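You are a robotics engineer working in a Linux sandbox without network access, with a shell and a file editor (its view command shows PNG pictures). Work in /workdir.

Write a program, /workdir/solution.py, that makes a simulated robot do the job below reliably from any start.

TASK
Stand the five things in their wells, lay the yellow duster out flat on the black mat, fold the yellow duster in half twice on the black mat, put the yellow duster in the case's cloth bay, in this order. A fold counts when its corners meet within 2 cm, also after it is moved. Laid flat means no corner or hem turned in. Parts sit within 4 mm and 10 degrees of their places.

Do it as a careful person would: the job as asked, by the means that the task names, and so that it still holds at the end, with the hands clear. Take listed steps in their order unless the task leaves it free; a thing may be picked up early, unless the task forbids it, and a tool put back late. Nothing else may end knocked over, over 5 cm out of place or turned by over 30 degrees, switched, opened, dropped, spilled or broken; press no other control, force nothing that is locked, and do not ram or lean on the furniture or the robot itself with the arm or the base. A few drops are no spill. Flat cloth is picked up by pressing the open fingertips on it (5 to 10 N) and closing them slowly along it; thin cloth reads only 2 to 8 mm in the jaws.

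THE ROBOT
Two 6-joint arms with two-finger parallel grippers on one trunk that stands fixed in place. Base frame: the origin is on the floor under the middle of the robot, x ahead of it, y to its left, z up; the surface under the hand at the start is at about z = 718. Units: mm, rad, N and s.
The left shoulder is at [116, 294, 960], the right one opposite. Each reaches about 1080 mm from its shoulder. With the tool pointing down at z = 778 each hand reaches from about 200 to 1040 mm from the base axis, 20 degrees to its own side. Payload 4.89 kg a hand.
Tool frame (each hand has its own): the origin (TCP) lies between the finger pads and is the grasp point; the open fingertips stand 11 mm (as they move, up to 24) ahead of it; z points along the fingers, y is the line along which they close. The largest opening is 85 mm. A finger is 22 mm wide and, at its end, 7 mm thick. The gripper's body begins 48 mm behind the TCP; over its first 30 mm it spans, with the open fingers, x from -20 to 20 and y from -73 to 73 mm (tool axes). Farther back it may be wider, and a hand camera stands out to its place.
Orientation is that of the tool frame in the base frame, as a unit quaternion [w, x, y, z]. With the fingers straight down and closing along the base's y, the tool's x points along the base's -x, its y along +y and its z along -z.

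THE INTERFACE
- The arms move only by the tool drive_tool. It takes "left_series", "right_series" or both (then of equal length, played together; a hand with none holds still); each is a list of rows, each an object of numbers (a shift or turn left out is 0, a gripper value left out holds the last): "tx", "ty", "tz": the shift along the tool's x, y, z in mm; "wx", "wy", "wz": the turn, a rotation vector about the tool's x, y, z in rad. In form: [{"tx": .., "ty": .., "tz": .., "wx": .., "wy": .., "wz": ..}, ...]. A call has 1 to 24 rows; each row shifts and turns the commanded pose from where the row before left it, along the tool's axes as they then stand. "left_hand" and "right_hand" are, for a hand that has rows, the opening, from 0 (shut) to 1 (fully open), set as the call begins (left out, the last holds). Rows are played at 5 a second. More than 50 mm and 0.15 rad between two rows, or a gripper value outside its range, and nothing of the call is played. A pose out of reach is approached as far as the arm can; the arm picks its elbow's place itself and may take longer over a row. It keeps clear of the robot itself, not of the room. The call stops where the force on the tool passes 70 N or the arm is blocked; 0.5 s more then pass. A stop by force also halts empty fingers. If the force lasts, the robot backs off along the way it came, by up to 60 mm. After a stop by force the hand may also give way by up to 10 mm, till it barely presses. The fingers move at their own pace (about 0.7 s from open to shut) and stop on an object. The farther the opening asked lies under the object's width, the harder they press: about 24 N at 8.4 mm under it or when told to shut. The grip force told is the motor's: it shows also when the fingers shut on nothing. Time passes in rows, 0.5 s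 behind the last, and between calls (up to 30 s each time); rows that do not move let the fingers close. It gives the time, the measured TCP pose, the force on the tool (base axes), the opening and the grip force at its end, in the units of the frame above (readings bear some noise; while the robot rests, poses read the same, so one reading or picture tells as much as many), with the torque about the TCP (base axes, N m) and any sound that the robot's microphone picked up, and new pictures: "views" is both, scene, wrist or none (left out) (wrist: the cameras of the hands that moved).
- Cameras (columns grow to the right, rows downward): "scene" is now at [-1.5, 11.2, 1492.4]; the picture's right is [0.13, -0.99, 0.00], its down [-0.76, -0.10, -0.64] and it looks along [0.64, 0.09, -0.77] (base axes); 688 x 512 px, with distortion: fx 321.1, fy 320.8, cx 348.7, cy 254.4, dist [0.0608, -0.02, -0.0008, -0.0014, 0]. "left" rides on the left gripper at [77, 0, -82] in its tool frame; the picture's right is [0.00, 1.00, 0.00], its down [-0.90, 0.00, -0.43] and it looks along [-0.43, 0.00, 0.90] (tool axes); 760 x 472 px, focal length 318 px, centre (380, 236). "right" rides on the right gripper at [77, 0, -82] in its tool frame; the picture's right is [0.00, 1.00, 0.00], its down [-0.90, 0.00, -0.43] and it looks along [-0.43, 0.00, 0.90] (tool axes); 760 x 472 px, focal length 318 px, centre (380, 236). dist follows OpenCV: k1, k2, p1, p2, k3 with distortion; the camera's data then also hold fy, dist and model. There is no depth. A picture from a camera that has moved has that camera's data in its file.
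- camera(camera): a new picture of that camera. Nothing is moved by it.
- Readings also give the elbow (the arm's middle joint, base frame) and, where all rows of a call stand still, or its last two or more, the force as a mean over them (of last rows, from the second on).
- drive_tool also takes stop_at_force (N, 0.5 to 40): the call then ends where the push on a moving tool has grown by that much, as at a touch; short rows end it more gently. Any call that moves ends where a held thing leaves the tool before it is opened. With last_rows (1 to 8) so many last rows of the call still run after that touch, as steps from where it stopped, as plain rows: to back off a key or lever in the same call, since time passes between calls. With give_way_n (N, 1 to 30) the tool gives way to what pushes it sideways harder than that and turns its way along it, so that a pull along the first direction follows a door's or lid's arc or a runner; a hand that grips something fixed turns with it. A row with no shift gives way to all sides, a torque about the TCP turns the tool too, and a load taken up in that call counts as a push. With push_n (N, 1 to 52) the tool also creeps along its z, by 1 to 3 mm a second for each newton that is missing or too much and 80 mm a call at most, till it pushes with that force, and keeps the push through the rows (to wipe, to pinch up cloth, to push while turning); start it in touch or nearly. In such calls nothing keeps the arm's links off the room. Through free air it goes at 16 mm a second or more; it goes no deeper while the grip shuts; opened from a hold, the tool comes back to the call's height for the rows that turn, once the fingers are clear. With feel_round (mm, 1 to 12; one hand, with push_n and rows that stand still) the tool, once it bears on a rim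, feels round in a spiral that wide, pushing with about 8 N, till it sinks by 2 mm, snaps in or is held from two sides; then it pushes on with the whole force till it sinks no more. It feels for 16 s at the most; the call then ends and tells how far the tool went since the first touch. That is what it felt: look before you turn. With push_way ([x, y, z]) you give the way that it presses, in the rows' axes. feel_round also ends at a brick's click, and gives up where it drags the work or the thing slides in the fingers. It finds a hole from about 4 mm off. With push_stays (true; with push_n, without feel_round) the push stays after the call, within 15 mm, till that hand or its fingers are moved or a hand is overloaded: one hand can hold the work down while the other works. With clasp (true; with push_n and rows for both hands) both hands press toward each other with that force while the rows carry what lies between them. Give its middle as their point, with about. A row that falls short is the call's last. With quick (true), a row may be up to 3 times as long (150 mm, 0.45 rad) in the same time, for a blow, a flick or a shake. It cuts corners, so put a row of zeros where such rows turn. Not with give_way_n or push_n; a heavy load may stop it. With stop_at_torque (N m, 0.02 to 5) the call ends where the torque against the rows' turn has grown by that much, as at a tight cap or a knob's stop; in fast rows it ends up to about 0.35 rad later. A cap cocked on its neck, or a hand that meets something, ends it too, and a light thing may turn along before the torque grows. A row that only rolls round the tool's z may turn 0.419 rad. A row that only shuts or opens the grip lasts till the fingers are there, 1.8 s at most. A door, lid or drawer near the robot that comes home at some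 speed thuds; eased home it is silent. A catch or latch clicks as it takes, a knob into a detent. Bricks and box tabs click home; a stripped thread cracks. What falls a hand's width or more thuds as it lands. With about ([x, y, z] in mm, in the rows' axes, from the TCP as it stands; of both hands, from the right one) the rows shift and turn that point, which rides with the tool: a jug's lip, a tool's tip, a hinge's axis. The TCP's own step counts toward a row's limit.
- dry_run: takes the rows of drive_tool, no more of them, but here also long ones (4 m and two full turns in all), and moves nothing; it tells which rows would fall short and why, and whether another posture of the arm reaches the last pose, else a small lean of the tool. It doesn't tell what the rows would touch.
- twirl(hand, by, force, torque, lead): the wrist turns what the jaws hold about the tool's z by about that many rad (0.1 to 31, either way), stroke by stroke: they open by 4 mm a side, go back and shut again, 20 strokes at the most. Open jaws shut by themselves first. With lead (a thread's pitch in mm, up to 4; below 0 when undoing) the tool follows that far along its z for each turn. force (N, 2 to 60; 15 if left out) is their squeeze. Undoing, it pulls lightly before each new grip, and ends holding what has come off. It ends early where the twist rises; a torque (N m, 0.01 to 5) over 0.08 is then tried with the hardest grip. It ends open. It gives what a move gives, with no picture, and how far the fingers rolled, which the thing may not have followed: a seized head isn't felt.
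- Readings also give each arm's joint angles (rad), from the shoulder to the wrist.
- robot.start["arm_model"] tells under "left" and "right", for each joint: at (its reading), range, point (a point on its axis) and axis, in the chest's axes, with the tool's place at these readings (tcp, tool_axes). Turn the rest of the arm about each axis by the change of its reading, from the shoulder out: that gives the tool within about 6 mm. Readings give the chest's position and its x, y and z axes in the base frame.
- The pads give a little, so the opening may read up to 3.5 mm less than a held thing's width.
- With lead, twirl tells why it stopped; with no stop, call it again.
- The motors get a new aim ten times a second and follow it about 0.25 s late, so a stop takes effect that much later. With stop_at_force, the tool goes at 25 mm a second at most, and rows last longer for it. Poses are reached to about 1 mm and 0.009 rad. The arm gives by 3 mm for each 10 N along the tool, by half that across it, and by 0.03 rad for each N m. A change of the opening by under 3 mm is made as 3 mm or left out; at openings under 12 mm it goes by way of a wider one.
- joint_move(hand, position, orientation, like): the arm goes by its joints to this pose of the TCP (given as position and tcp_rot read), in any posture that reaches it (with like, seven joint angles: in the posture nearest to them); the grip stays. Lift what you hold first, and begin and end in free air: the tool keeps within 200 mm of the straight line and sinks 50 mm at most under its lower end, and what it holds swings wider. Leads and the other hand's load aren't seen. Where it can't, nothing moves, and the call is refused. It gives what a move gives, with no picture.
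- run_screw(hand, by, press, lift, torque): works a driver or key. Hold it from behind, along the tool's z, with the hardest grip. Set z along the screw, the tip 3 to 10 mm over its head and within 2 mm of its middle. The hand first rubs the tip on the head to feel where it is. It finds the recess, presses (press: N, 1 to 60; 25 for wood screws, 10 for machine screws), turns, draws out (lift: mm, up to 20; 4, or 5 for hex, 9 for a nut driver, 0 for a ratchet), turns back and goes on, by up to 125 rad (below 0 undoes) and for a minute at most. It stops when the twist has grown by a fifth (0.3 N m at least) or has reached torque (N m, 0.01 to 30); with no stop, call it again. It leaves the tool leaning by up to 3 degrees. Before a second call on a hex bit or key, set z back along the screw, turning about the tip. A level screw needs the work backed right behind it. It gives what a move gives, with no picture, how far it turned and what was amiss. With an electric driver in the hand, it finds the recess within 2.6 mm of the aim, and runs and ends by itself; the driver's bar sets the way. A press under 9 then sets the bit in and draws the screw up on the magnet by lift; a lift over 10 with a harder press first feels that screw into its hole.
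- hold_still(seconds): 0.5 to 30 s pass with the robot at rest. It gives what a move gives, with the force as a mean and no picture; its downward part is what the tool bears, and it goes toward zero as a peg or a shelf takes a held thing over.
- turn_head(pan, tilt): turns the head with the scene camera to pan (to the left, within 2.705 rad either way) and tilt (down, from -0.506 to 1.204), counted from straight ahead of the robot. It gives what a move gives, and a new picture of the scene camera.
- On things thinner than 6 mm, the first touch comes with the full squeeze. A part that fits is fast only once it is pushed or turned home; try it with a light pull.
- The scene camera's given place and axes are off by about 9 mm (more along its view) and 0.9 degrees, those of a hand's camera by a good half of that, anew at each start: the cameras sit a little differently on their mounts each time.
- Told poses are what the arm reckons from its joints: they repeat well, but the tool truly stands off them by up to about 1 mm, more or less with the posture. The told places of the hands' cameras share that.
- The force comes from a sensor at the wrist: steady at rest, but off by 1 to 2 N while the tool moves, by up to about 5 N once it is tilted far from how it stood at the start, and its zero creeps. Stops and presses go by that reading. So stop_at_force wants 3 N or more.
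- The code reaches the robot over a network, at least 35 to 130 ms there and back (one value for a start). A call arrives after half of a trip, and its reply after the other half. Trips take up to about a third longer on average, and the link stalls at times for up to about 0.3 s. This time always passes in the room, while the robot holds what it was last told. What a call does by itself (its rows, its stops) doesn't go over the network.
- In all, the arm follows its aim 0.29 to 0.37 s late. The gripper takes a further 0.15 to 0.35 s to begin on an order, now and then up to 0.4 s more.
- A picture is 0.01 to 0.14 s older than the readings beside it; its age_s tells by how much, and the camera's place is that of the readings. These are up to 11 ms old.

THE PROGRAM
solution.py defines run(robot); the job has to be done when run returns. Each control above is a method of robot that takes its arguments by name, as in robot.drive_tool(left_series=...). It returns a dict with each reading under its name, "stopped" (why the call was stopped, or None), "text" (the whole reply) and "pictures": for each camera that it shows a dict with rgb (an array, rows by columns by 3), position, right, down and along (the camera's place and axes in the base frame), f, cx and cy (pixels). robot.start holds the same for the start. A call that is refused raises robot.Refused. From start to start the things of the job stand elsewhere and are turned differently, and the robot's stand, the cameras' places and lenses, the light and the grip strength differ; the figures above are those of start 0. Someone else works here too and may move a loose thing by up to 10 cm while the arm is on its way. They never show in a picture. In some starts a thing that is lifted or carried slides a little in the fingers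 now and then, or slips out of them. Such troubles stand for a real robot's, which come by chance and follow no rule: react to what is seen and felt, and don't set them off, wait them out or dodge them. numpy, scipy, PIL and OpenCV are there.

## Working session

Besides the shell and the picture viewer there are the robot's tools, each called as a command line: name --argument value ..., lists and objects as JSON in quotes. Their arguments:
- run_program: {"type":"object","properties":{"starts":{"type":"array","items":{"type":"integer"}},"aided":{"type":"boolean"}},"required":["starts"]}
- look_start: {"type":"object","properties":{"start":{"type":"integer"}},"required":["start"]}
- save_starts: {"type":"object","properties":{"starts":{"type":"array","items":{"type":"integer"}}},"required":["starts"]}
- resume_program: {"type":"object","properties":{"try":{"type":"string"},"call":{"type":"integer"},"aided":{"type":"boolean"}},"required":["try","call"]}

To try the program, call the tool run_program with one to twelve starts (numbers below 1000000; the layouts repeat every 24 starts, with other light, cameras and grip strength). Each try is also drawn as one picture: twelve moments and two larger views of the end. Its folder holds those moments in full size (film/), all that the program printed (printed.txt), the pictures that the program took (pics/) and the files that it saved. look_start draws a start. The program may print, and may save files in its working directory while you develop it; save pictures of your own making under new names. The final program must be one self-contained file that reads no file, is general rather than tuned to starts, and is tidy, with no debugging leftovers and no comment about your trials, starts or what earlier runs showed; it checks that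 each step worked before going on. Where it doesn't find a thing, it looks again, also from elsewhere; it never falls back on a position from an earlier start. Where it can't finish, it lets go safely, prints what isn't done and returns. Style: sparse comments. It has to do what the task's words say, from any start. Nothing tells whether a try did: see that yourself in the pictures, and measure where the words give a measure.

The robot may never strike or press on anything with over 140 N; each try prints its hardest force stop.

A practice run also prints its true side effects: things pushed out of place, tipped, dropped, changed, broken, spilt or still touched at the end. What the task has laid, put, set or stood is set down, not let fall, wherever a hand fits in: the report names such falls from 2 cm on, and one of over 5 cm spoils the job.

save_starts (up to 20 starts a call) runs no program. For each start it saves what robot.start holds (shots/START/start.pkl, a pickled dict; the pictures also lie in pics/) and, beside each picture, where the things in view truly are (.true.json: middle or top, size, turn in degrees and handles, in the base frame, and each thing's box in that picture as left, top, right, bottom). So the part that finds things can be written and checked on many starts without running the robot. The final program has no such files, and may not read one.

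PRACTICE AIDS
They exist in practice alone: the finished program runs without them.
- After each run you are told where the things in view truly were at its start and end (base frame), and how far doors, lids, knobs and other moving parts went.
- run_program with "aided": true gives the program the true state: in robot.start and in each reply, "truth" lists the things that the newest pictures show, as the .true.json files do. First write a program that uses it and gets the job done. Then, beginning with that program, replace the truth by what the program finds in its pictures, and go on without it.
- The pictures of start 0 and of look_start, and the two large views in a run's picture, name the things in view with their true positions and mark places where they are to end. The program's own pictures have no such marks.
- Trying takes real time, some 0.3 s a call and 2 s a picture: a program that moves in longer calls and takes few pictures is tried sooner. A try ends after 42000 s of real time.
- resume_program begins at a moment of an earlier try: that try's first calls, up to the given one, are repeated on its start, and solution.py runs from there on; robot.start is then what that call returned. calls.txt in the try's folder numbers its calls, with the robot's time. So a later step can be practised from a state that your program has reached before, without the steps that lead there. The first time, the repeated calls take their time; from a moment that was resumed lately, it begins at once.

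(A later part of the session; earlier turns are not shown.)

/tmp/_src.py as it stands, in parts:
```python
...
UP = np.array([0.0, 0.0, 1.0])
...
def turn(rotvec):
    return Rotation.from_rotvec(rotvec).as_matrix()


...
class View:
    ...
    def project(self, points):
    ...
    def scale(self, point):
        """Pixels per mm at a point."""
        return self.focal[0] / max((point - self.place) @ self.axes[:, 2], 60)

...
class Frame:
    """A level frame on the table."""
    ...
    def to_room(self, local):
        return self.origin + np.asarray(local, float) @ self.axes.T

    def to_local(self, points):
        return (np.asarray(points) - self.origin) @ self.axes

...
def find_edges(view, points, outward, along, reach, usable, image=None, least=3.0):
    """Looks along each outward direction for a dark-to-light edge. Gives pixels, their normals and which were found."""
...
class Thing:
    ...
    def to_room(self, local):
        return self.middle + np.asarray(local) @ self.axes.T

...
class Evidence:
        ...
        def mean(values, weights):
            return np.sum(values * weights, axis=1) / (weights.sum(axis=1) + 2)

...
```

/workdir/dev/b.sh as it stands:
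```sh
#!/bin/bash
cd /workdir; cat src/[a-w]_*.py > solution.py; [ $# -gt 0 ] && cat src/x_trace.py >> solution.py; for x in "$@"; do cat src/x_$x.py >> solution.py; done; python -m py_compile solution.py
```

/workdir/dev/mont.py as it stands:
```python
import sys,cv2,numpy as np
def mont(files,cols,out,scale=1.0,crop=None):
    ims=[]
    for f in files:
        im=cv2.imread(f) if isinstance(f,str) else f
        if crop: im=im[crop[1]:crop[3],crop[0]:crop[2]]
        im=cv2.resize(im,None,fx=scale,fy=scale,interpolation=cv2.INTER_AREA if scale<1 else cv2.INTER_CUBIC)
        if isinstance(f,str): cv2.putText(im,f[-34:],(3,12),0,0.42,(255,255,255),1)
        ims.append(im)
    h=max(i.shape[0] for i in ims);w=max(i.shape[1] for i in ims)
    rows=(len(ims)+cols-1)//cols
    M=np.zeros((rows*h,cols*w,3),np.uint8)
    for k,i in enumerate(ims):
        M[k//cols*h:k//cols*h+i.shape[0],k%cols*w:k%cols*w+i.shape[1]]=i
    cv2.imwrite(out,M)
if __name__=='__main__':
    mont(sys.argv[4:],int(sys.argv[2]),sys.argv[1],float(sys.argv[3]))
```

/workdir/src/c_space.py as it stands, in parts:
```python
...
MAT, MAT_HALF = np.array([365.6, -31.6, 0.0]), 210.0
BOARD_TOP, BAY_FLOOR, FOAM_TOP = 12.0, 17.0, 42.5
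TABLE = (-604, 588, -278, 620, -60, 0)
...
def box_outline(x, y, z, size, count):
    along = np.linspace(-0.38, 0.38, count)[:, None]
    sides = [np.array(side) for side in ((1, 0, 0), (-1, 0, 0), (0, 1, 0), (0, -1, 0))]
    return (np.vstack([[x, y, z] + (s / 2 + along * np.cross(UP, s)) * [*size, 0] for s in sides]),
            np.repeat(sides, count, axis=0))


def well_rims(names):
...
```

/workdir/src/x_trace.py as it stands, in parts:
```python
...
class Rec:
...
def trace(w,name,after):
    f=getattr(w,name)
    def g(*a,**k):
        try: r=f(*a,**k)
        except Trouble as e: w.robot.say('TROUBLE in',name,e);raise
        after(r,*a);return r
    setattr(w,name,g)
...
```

```bash
cd /workdir && for d in runs/021_*; do echo $d; cat $d/trace.txt; done
```

```text
runs/021_start0
22 t56/77 found cleaner [-90, -156, 55] tilt 1 err [0.0, 0.1, 0.7] False
22 t56/77 found oil [-49, -229, 47] tilt 0 err [-0.0, -0.4, 0.6] False
22 t56/77 found tuner [71, -217, 36] tilt 1 err [0.3, 0.3, 0.4] False
22 t56/77 found slide [85, -142, 43] tilt 0 err [0.4, 0.4, 0.9] False
22 t56/77 found tin [-173, -225, 32] tilt 0 err [0.6, -0.0, -0.1] False
24 t60/83 TROUBLE in pick something has been moved
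33 t71/109 found cleaner [-91, -156, 55] tilt 1 err [-0.2, 0.1, 1.0] False
33 t71/109 found oil [-49, -228, 47] tilt 0 err [0.0, -0.3, 0.3] False
33 t71/109 found tuner [72, -217, 36] tilt 1 err [0.4, 0.1, 0.9] False
33 t71/109 found tin [-218, -155, 33] tilt 2 err [0.8, 0.8, 0.1] False
33 t71/109 found slide [85, -142, 43] tilt 0 err [0.6, 0.6, 0.8] False
39 t98/130 picked tin lean 25 open 78 51.5 held [7.4, -0.3, 20.8] [-23.5, 0.1]
41 t101/134 in_hand [8.1, -0.1, 21.0] [-24.4, 0.0] err [0.6, -0.3, 0.1] 2
43 t105/139 lowered [0.1, 0.7, -0.2] [ 0.   1.  -0.4]
51 t120/155 picked cleaner lean 36 open 64 36.3 held [10.7, 0.2, 20.3] [-33.7, 0.1]
53 t124/160 in_hand [10.5, 0.0, 21.4] [-33.7, 0.0] err [0.0, 0.4, 0.0] 0
55 t125/166    STOP stopped in row 15 (left hand): the force on the tool changed by as much as was asked; the commanded pose now lies on the row's line, as far along as the tool got [-0.8, -0.8, 0.2] [0.0, 0.1, 0.0]
56 t128/179    STOP stopped in row 1 (left hand): it sank and bears again, or is held from two sides; the commanded pose is now the measured one [-0.9, -1.1, 1.5] [0.0, 0.3, 0.3]
56 t136/179 lowered [2.3, -0.7, 7.4] [-0.9 -1.1  1.5]
64 t151/194 picked oil lean 24 open 55 28.9 held [6.6, 0.4, 20.8] [-23.3, 0.0]
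66 t154/198 in_hand [7.2, 0.1, 21.2] [-22.7, -0.1] err [0.1, -0.5, -0.5] 1
68 t155/204    STOP stopped in row 15 (left hand): the force on the tool changed by as much as was asked; the commanded pose now lies on the row's line, as far along as the tool got [-0.6, -1.5, 0.3] [0.0, 0.5, 0.4]
69 t159/232    STOP time_s: 175.9
left_position: [1037.4, 333.7, 797.6]
left_tcp_rot: [0.209, 0.041, 0.977, -0.009]
left_force: [-0.8, -3.4, 8.2]
left_mean force: [-0.31, -1.05, 6.58]
left_ft_torque: [0.07, -0.08, 0.12]
 [-0.8, -3.4, 8.2] [-0.1, 0.6, 0.1]
69 t176/232 lowered [2.0, -0.3, 6.7] [-0.8 -3.4  8.2]
77 t192/249 picked slide lean 12 open 50 23.0 held [4.9, 0.1, 27.3] [-11.7, -0.2]
79 t195/254 in_hand [4.9, -0.1, 27.8] [-12.1, -0.1] err [0.3, 0.4, 0.6] 0
81 t196/259    STOP stopped in row 6 (left hand): the force on the tool changed by as much as was asked; the commanded pose now lies on the row's line, as far along as the tool got [0.0, -1.0, 0.6] [0.1, 0.2, 0.2]
82 t198/294    STOP stopped in row 1 (left hand): it sank and bears again, or is held from two sides; the commanded pose is now the measured one [0.6, -1.2, 1.0] [0.3, 0.1, 0.2]
82 t217/294 lowered [3.4, -1.9, 5.4] [ 0.6 -1.2  1. ]
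90 t232/311 picked tuner lean 12 open 68 42.1 held [3.9, -0.7, 24.5] [-11.9, 0.4]
92 t236/318 in_hand [3.7, -0.0, 26.1] [-11.1, 0.0] err [-0.3, 0.7, -0.4] 1
94 t238/322    STOP stopped in row 7 (left hand): the force on the tool changed by as much as was asked; the commanded pose now lies on the row's line, as far along as the tool got [-0.7, -1.1, -0.4] [0.1, 0.2, 0.0]
95 t239/328    STOP stopped in row 1 (left hand): it sank and bears again, or is held from two sides; the commanded pose is now the measured one [-0.3, -0.7, 1.0] [0.2, 0.1, -0.1]
95 t243/328 lowered [1.5, 0.0, 2.0] [-0.3 -0.7  1. ]
97 t246/332 end
runs/021_start5
16 t24/48 found cleaner [21, -195, 55] tilt 0 err [0.3, 0.4, 1.1] False
16 t24/48 found oil [134, -159, 47] tilt 1 err [0.5, 0.7, 0.8] False
16 t24/48 found tuner [81, -185, 36] tilt 1 err [-0.1, 0.1, 1.5] False
16 t24/48 found tin [-183, -206, 32] tilt 1 err [0.4, 0.2, -0.1] False
16 t24/48 found slide [-263, -253, 31] tilt 0 err [0.6, -0.1, 0.8] False
22 t54/71 picked tin lean 13 open 78 51.2 held [3.1, 0.2, 21.1] [-11.9, -0.3]
24 t57/74 in_hand [3.6, 0.0, 21.0] [-13.6, -0.0] err [0.6, 0.0, 1.0] 1
26 t58/77    STOP stopped in row 5 (left hand): the force on the tool changed by as much as was asked; the commanded pose now lies on the row's line, as far along as the tool got [-0.5, 0.0, 0.1] [0.0, 0.3, -0.9]
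27 t60/106    STOP time_s: 78.2
left_position: [967.0, 277.8, 781.3]
left_tcp_rot: [0.119, -0.007, 0.993, -0.001]
left_force: [-2.6, 0.4, 8.1]
left_mean force: [0.6, 0.7, 6.27]
left_ft_torque: [0.01, -0.09, -0.01]
left_ [-2.6, 0.4, 8.1] [0.3, 0.2, 0.5]
27 t78/106 lowered [1.8, -0.3, -1.7] [-2.6  0.4  8.1]
35 t93/120 picked cleaner lean 24 open 64 36.7 held [7.7, 0.0, 22.5] [-23.0, -0.0]
37 t97/125 in_hand [7.0, 0.0, 23.3] [-23.2, 0.0] err [-0.2, 0.4, 0.1] 1
39 t98/128    STOP stopped in row 5 (left hand): the force on the tool changed by as much as was asked; the commanded pose now lies on the row's line, as far along as the tool got [0.6, 0.1, 0.7] [0.4, 0.3, -0.2]
40 t100/135    STOP stopped in row 1 (left hand): it sank and bears again, or is held from two sides; the commanded pose is now the measured one [0.1, 0.0, 1.1] [0.4, -0.1, 0.4]
40 t105/135 lowered [0.9, 0.2, 6.7] [0.1 0.  1.1]
48 t121/151 picked oil lean 12 open 55 28.4 held [4.0, -0.5, 22.1] [-11.7, -0.1]
50 t124/156 in_hand [5.5, -0.0, 25.9] [-9.4, -0.0] err [1.0, -1.9, 1.5] 0
52 t125/157 in_hand [5.4, -0.1, 25.7] [-10.0, -0.0] err [0.9, -1.0, 1.1] 3
54 t126/161    STOP stopped in row 5 (left hand): the force on the tool changed by as much as was asked; the commanded pose now lies on the row's line, as far along as the tool got [0.3, 0.3, 0.6] [0.3, -0.2, -0.8]
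55 t128/167    STOP stopped in row 1 (left hand): it sank and bears again, or is held from two sides; the commanded pose is now the measured one [-0.7, 0.1, 1.6] [0.8, -0.3, -0.7]
55 t132/167 lowered [1.9, -0.1, 7.8] [-0.7  0.1  1.6]
63 t146/182 picked slide lean 0 open 50 23.6 held [-0.7, 0.9, 25.7] [0.5, -0.1]
65 t149/186 in_hand [-0.1, -0.0, 25.8] [0.5, -0.1] err [-0.0, -0.2, 0.7] 0
67 t150/190    STOP stopped in row 6 (left hand): the force on the tool changed by as much as was asked; the commanded pose now lies on the row's line, as far along as the tool got [-0.5, 0.5, 0.7] [0.2, -0.2, -0.4]
68 t152/205    STOP stopped in row 1 (left hand): it sank and bears again, or is held from two sides; the commanded pose is now the measured one [-1.2, 0.1, 0.9] [0.5, -0.2, -0.4]
68 t160/205 lowered [2.6, -2.0, 7.7] [-1.2  0.1  0.9]
76 t174/219 picked tuner lean 1 open 68 42.0 held [0.1, 1.3, 23.4] [-0.2, -0.2]
78 t178/225 in_hand [3.0, -0.0, 22.9] [6.7, 0.0] err [0.5, -2.0, 3.0] 1
80 t179/227 in_hand [2.6, -0.0, 22.5] [6.2, -0.0] err [0.1, -1.9, 2.5] 7
82 t180/230    STOP stopped in row 4 (left hand): the force on the tool changed by as much as was asked; the commanded pose now lies on the row's line, as far along as the tool got [-0.3, -0.1, 0.9] [-0.6, 0.0, -0.9]
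83 t182/237    STOP stopped in row 1 (left hand): it sank and bears again, or is held from two sides; the commanded pose is now the measured one [-0.9, 0.0, 0.9] [0.0, -0.2, -0.7]
83 t186/237 lowered [1.3, -1.2, 5.9] [-0.9  0.   0.9]
160 t387/489 found cleaner [-216, 64, 81] tilt 1 err [0.3, 0.4, 15.3] False
160 t387/489 found oil [-142, 62, 73] tilt 10 err [4.4, -2.6, 15.0] False
160 t387/489 found tuner [-183, -83, 63] tilt 18 err [-0.1, -4.4, 16.1] False
160 t387/489 found slide [217, 64, 17] tilt 83 err [359.4, 75.3, -37.3] False
166 t399/501 picked cleaner lean 24 open 64 36.4 held [7.8, 0.1, 22.2] [-23.4, 0.1]
168 t400/503 in_hand [8.6, -0.0, 22.9] [-23.1, -0.0] err [1.1, -0.4, 15.4] 1
170 t401/506    STOP stopped in row 3 (left hand): the force on the tool changed by as much as was asked; the commanded pose now lies on the row's line, as far along as the tool got [0.6, 0.8, 1.4] [0.1, 0.3, -0.6]
171 t402/518    STOP stopped in row 1 (left hand): it sank and bears again, or is held from two sides; the commanded pose is now the measured one [0.1, 0.2, 1.6] [0.0, 0.6, -0.8]
171 t409/518 lowered [2.1, 1.7, 21.1] [0.1 0.2 1.6]
179 t422/532 picked oil lean 21 open 55 28.7 held [2.7, 0.7, 22.5] [-11.7, 0.1]
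181 t423/534 in_hand [13.9, -0.0, 22.9] [-8.2, 0.0] err [6.8, -11.4, 13.4] 9
181 t423/534 end
runs/021_start7
16 t29/45 found cleaner [-45, -235, 55] tilt 0 err [-0.2, 0.0, 0.0] False
16 t29/45 found oil [90, -144, 47] tilt 0 err [-0.2, 0.3, -0.0] False
16 t29/45 found tuner [-305, -158, 22] tilt 2 err [-0.1, 0.7, -1.7] False
16 t29/45 found tin [-233, -206, 32] tilt 1 err [-0.3, -0.5, -0.5] False
16 t29/45 found slide [-319, -228, 31] tilt 0 err [0.1, -0.7, 0.4] False
22 t54/65 picked tin lean 25 open 78 52.1 held [8.1, 0.2, 20.7] [-23.1, -0.2]
24 t56/68 in_hand [8.2, 0.1, 20.6] [-24.8, -0.0] err [0.7, -0.5, 0.4] 1
26 t58/71    STOP stopped in row 5 (left hand): the force on the tool changed by as much as was asked; the commanded pose now lies on the row's line, as far along as the tool got [-2.0, -1.0, -0.9] [0.2, 0.4, 0.1]
27 t59/98    STOP time_s: 77.6
left_position: [1016.1, 369.5, 791.4]
left_tcp_rot: [0.228, -0.072, 0.971, 0.014]
left_force: [5.3, -0.6, 3.6]
left_mean force: [-1.49, -1.22, 5.38]
left_ft_torque: [0.06, -0.31, 0.04]
le [5.3, -0.6, 3.6] [0.2, 0.2, 0.0]
27 t78/98 lowered [2.7, -2.5, -1.4] [ 5.3 -0.6  3.6]
35 t94/113 picked cleaner lean 36 open 64 36.5 held [10.7, 0.6, 20.9] [-33.8, -0.2]
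37 t98/119 in_hand [10.8, -0.0, 21.7] [-33.7, 0.0] err [0.4, -0.1, -0.7] 1
39 t99/122    STOP stopped in row 6 (left hand): the force on the tool changed by as much as was asked; the commanded pose now lies on the row's line, as far along as the tool got [-2.3, -0.6, -2.4] [-0.3, -0.3, 0.1]
40 t101/148    STOP time_s: 118.9
left_position: [1069.1, 321.0, 814.7]
left_tcp_rot: [0.319, 0.045, 0.946, -0.019]
left_force: [2.0, -2.0, 4.3]
left_mean force: [-2.7, -1.32, 4.98]
left_ft_torque: [0.0, -0.38, 0.03]
lef [2.0, -2.0, 4.3] [-0.3, 0.0, -0.3]
40 t119/148 lowered [-0.1, -5.6, 6.1] [ 2.  -2.   4.3]
48 t133/165    STOP stopped in row 3 (left hand): the held thing left the tool; the commanded pose is now the measured one [-1.3, -0.1, -1.7] [-0.5, 0.0, -0.1]
48 t134/165 picked oil lean 24 open 55 17.3 held [6.5, 1.1, 21.2] [-23.2, -0.2]
49 t138/168 TROUBLE in in_hand the oil slipped from the fingers
70 t186/230 found oil [87, -144, 46] tilt 0 err [-0.4, 1.4, -1.2] False
70 t186/230 found tuner [-305, -157, 22] tilt 2 err [-0.1, 1.0, -1.5] False
70 t186/230 found slide [-319, -228, 31] tilt 0 err [-0.0, -0.4, 0.2] False
70 t186/230 found cleaner [-218, 60, 82] tilt 2 err [-0.5, 0.2, 14.8] False
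70 t186/230 found tin [-215, -18, 55] tilt 9 err [-1.7, -1.4, 10.3] False
76 t201/245 picked tin lean 33 open 78 51.6 held [7.9, -1.0, 21.2] [-23.3, -0.1]
78 t203/249 in_hand [16.6, 0.0, 27.2] [-30.4, -0.1] err [4.1, -3.0, 2.0] 10
80 t205/252 in_hand [12.8, 0.0, 30.7] [-31.7, -0.1] err [0.7, 0.7, -0.2] 3
82 t206/254 in_hand [12.8, 0.1, 29.8] [-31.2, -0.1] err [0.6, 0.3, -0.3] 3
84 t207/257    STOP stopped in row 5 (left hand): the force on the tool changed by as much as was asked; the commanded pose now lies on the row's line, as far along as the tool got [-1.5, -0.4, 0.2] [-0.3, -0.3, -0.1]
85 t209/283    STOP stopped in row 1 (left hand): it sank and bears again, or is held from two sides; the commanded pose is now the measured one [-2.5, -0.9, -0.5] [-0.4, -0.7, -0.2]
85 t224/283 lowered [0.7, -3.2, -1.2] [-2.5 -0.9 -0.5]
93 t237/295 picked cleaner lean 37 open 64 36.5 held [11.8, 0.1, 20.3] [-33.9, -0.1]
95 t238/297 in_hand [22.0, -0.1, 31.5] [-34.4, -0.1] err [1.0, -0.8, -0.0] 2
97 t239/299 in_hand [21.2, -0.0, 31.9] [-34.7, -0.0] err [-0.2, 0.0, -0.7] 1
99 t240/303    STOP stopped in row 6 (left hand): the force on the tool changed by as much as was asked; the commanded pose now lies on the row's line, as far along as the tool got [-2.0, -0.8, -0.4] [-0.5, -0.9, -0.1]
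100 t242/322    STOP stopped in row 1 (left hand): it sank and bears again, or is held from two sides; the commanded pose is now the measured one [-2.3, -0.7, -1.0] [0.0, -0.7, 0.0]
100 t254/322 lowered [0.5, -3.5, 6.9] [-2.3 -0.7 -1. ]
108 t270/340 picked oil lean 24 open 55 28.4 held [6.9, -0.1, 21.7] [-23.2, -0.0]
110 t272/345 in_hand [7.3, -0.0, 21.8] [-22.9, 0.1] err [0.1, 0.2, -0.6] 0
112 t274/348    STOP stopped in row 6 (left hand): the force on the tool changed by as much as was asked; the commanded pose now lies on the row's line, as far along as the tool got [-1.0, -0.5, 0.9] [-0.2, -0.4, 0.0]
113 t275/356    STOP stopped in row 1 (left hand): it sank and bears again, or is held from two sides; the commanded pose is now the measured one [-1.7, 0.3, 0.2] [-0.5, 0.0, 0.1]
113 t281/356 lowered [0.4, -2.9, 6.3] [-1.7  0.3  0.2]
121 t298/374 picked slide lean 12 open 50 23.2 held [4.5, -0.4, 27.7] [-11.6, -0.1]
123 t302/381 in_hand [5.1, 0.0, 30.8] [-8.7, 0.0] err [-0.1, -0.3, 0.0] 1
125 t303/384    STOP stopped in row 6 (left hand): the force on the tool changed by as much as was asked; the commanded pose now lies on the row's line, as far along as the tool got [-0.8, 0.2, 0.3] [-0.4, -0.4, 0.2]
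126 t305/398    STOP stopped in row 1 (left hand): it sank and bears again, or is held from two sides; the commanded pose is now the measured one [-0.8, -0.1, 0.5] [-0.3, -0.6, -0.1]
126 t312/398 lowered [0.7, -4.1, 7.6] [-0.8 -0.1  0.5]
134 t328/413 picked tuner lean 14 open 68 42.4 held [4.6, -0.3, 24.2] [-12.1, -0.0]
136 t330/417 in_hand [4.4, 0.1, 24.4] [-11.9, -0.0] err [0.2, 1.2, -1.7] 3
138 t332/421    STOP stopped in row 7 (left hand): the force on the tool changed by as much as was asked; the commanded pose now lies on the row's line, as far along as the tool got [-1.5, 0.4, 0.0] [0.6, -0.7, -0.2]
139 t334/428    STOP stopped in row 1 (left hand): it sank and bears again, or is held from two sides; the commanded pose is now the measured one [-1.4, 0.1, 0.0] [0.2, -0.8, 0.0]
139 t338/428 lowered [0.7, -3.0, 1.9] [-1.4  0.1  0. ]
141 t341/431 end
```

```bash
cd /workdir
ls runs/021_start7/pics/*.png | head -50 | tr '\n' ' '; python - <<'E'
import sys;sys.path.insert(0,'dev')
from mont import mont
import glob
f=sorted(glob.glob('runs/021_start0/pics/*left.png'));g=sorted(glob.glob('runs/021_start5/pics/*left.png'))
print(len(f),len(g))
mont([f[-9],f[-7],f[-1],g[16]],2,'dev/m1.png',0.85)
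E
```

```text
runs/021_start7/pics/000_left.png runs/021_start7/pics/000_right.png runs/021_start7/pics/000_scene.png runs/021_start7/pics/005_left.png runs/021_start7/pics/009_left.png runs/021_start7/pics/013_left.png runs/021_start7/pics/017_left.png runs/021_start7/pics/021_left.png runs/021_start7/pics/024_left.png runs/021_start7/pics/031_left.png runs/021_start7/pics/041_left.png runs/021_start7/pics/049_left.png runs/021_start7/pics/058_left.png runs/021_start7/pics/068_left.png runs/021_start7/pics/071_left.png runs/021_start7/pics/075_left.png runs/021_start7/pics/079_left.png runs/021_start7/pics/082_left.png runs/021_start7/pics/086_left.png runs/021_start7/pics/089_left.png runs/021_start7/pics/092_left.png runs/021_start7/pics/099_left.png runs/021_start7/pics/101_left.png runs/021_start7/pics/103_left.png runs/021_start7/pics/111_left.png runs/021_start7/pics/118_left.png runs/021_start7/pics/120_left.png runs/021_start7/pics/128_left.png runs/021_start7/pics/135_left.png runs/021_start7/pics/143_left.png runs/021_start7/pics/150_left.png runs/021_start7/pics/158_left.png runs/021_start7/pics/164_left.png 22 47
```

View /workdir/dev/m1.png

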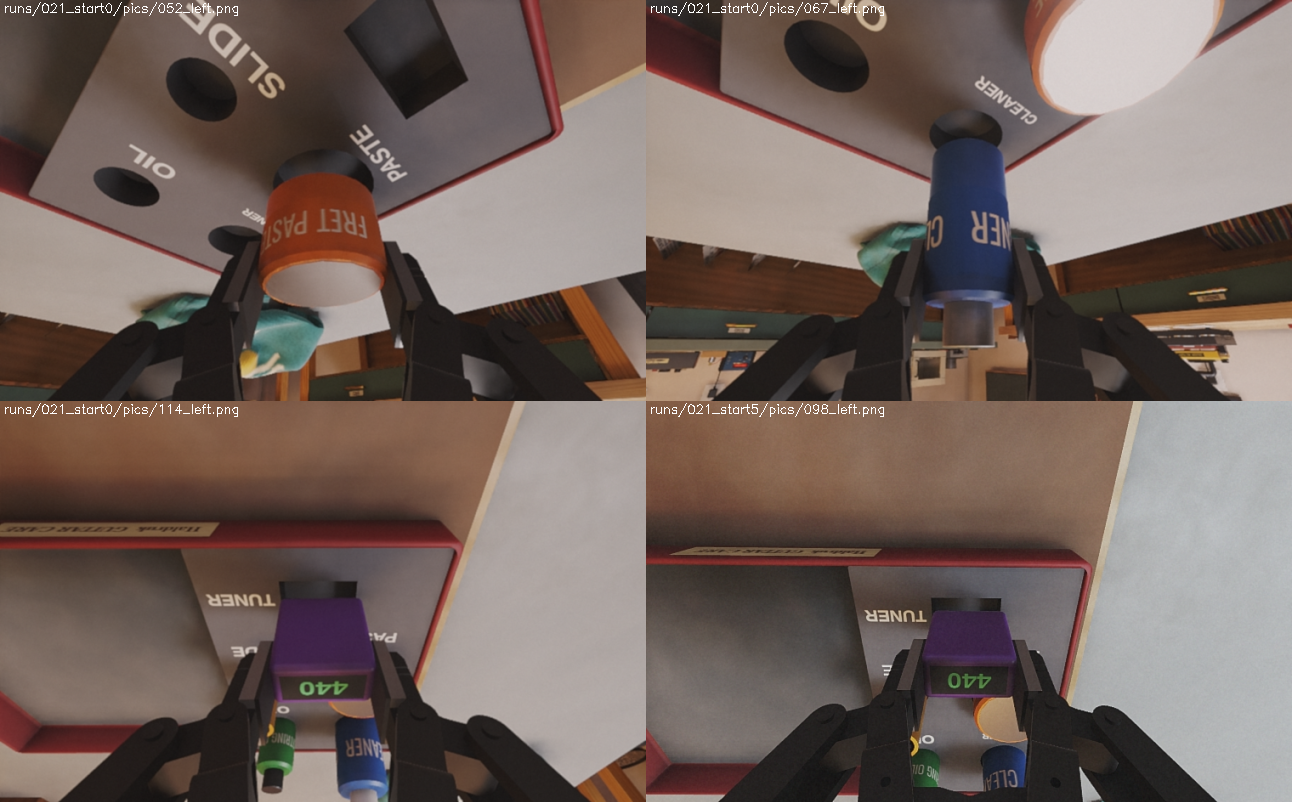

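```bash
cd /workdir && cat >> src/c_space.py <<'E'


def fit_case(case, sights, wells, reaches, with_rim=True):
    """Shifts and turns the case's frame onto the edges of empty wells and of its red rim.

    sights pairs each view with its usable part. Also gives the share of the edges that fit.
    """
    def varied(x):
        return Frame(pivot + [x[0], x[1], 0] + turn(UP * x[2] / 300) @ (case.origin - pivot), case.yaw + x[2] / 300)

    def errors(x):
        return np.concatenate([np.sum((view.project(varied(x).to_room(local)) - pixels) * normals, axis=1)[found]
                               for view, local, pixels, normals, found in edges] + [x * [0.3, 0.3, stiffness]])

    def marks(view):
        if wells:
            yield *well_rims(wells), view.grey
        if with_rim:
            points, outward = box_outline(*RIM, 30)
            outward = outward * np.sign(np.sum((points - case.to_local(view.place)) * outward, axis=1))[:, None]
            logs = np.log(view.smooth + 12)
            yield points + outward * RIM_HALF, outward, 100 * (logs[..., 1] - logs[..., 0])

    pivot, stiffness = (case.origin, 0.3) if with_rim else (case.to_room(well_rims(wells)[0].mean(axis=0)), 10)
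    x = np.zeros(3)
    for reach in reaches:
        frame = varied(x)
        edges = [(view, local, *find_edges(view, frame.to_room(local), sides, np.cross(UP, sides),
                                           max(2, reach * view.scale(pivot)), usable, image))
                 for view, usable in sights for local, outward, image in marks(view)
                 for sides in [outward @ frame.axes.T]]
        fit = optimize.least_squares(errors, x, loss="soft_l1" if reach > 3 else "cauchy", f_scale=max(0.7, reach / 4))
        x = fit.x
    return varied(x), np.sum(np.abs(fit.fun) < 1.5) / (len(fit.fun) + 10)
E
python - <<'E'
s=open('/workdir/src/c_space.py').read()
s=s.replace("BOARD_TOP, BAY_FLOOR, FOAM_TOP = 12.0, 17.0, 42.5","BOARD_TOP, BAY_FLOOR, WELL_FLOOR, FOAM_TOP = 12.0, 17.0, 24.0, 42.5\nRIM, RIM_HALF = (-70, -0.5, 44, (374, 225)), 2.5")
open('/workdir/src/c_space.py','w').write(s)
E
cat > dev/t13.py <<'E'
exec(open('/workdir/dev/lib.py').read())
D=[(v,F) for d,V,T,F in logs('019_start*',True) for v in V[2:6]]
p=np.array([-70,-.5,44,374,225,2.5])
def mk(p,v,F):
    points,outward=box_outline(*p[:3],p[3:5],30)
    outward=outward*np.sign(np.sum((points-F.to_local(v.place))*outward,axis=1))[:,None]
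    return F.to_room(points+outward*p[5]),outward@F.axes.T
for reach in (6,3,2):
    E=[]
    for v,F in D:
        P,o=mk(p,v,F);l=np.log(v.smooth+12);E.append((v,F,*find_edges(v,P,o,np.cross(UP,o),reach,v.clear,100*(l[...,1]-l[...,0]))))
    f=optimize.least_squares(lambda p:np.concatenate([np.sum((v.project(mk(p,v,F)[0])-px)*n,1)[ok] for v,F,px,n,ok in E]),p,loss='cauchy');p=f.x
    print(p,len(f.fun),np.percentile(np.abs(f.fun),[50,80,95]))
RIM,RIM_HALF=(*p[:3],p[3:5]),p[5]
for v,F in D[:12]:
    G,s=fit_case(Frame(F.origin+[4,-3,0],F.yaw+.01),[(v,v.clear)],[],(8,4,2));print(G.origin-F.origin,round(np.degrees(G.yaw-F.yaw),2),round(s,2),round(fit_case(Frame(F.origin+[40,-10,0],F.yaw+.01),[(v,v.clear)],[],(8,4,2))[1],2))
E
python dev/t13.py
```

```text
[-68.68  -0.05  44.23 374.21 223.85   1.22] 4111 [0.38 0.82 1.85]
[-68.57   0.18  44.35 374.4  223.5    1.01] 4062 [0.29 0.69 1.32]
[-68.42   0.27  44.57 374.48 223.22   0.79] 4068 [0.29 0.66 1.33]
[1.31 0.44 0.  ] 0.28 0.9 0.21
[1.35 1.78 0.  ] 0.2 0.92 0.29
[ 0.17 -0.49  0.  ] 0.19 0.76 0.23
[ 0.26 -0.19  0.  ] 0.24 0.9 0.29
[1.51 0.79 0.  ] 0.41 0.89 0.33
[-0.67  0.17  0.  ] 0.22 0.92 0.27
[ 0.25 -0.45  0.  ] 0.27 0.76 0.23
[ 0.08 -0.02  0.  ] 0.25 0.92 0.31
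[1.13 0.62 0.  ] 0.39 0.88 0.29
[-0.45  0.07  0.  ] 0.3 0.89 0.68
[-0.11 -0.22  0.  ] 0.83 0.72 0.23
[-0.24  0.2   0.  ] 0.32 0.82 0.29
```

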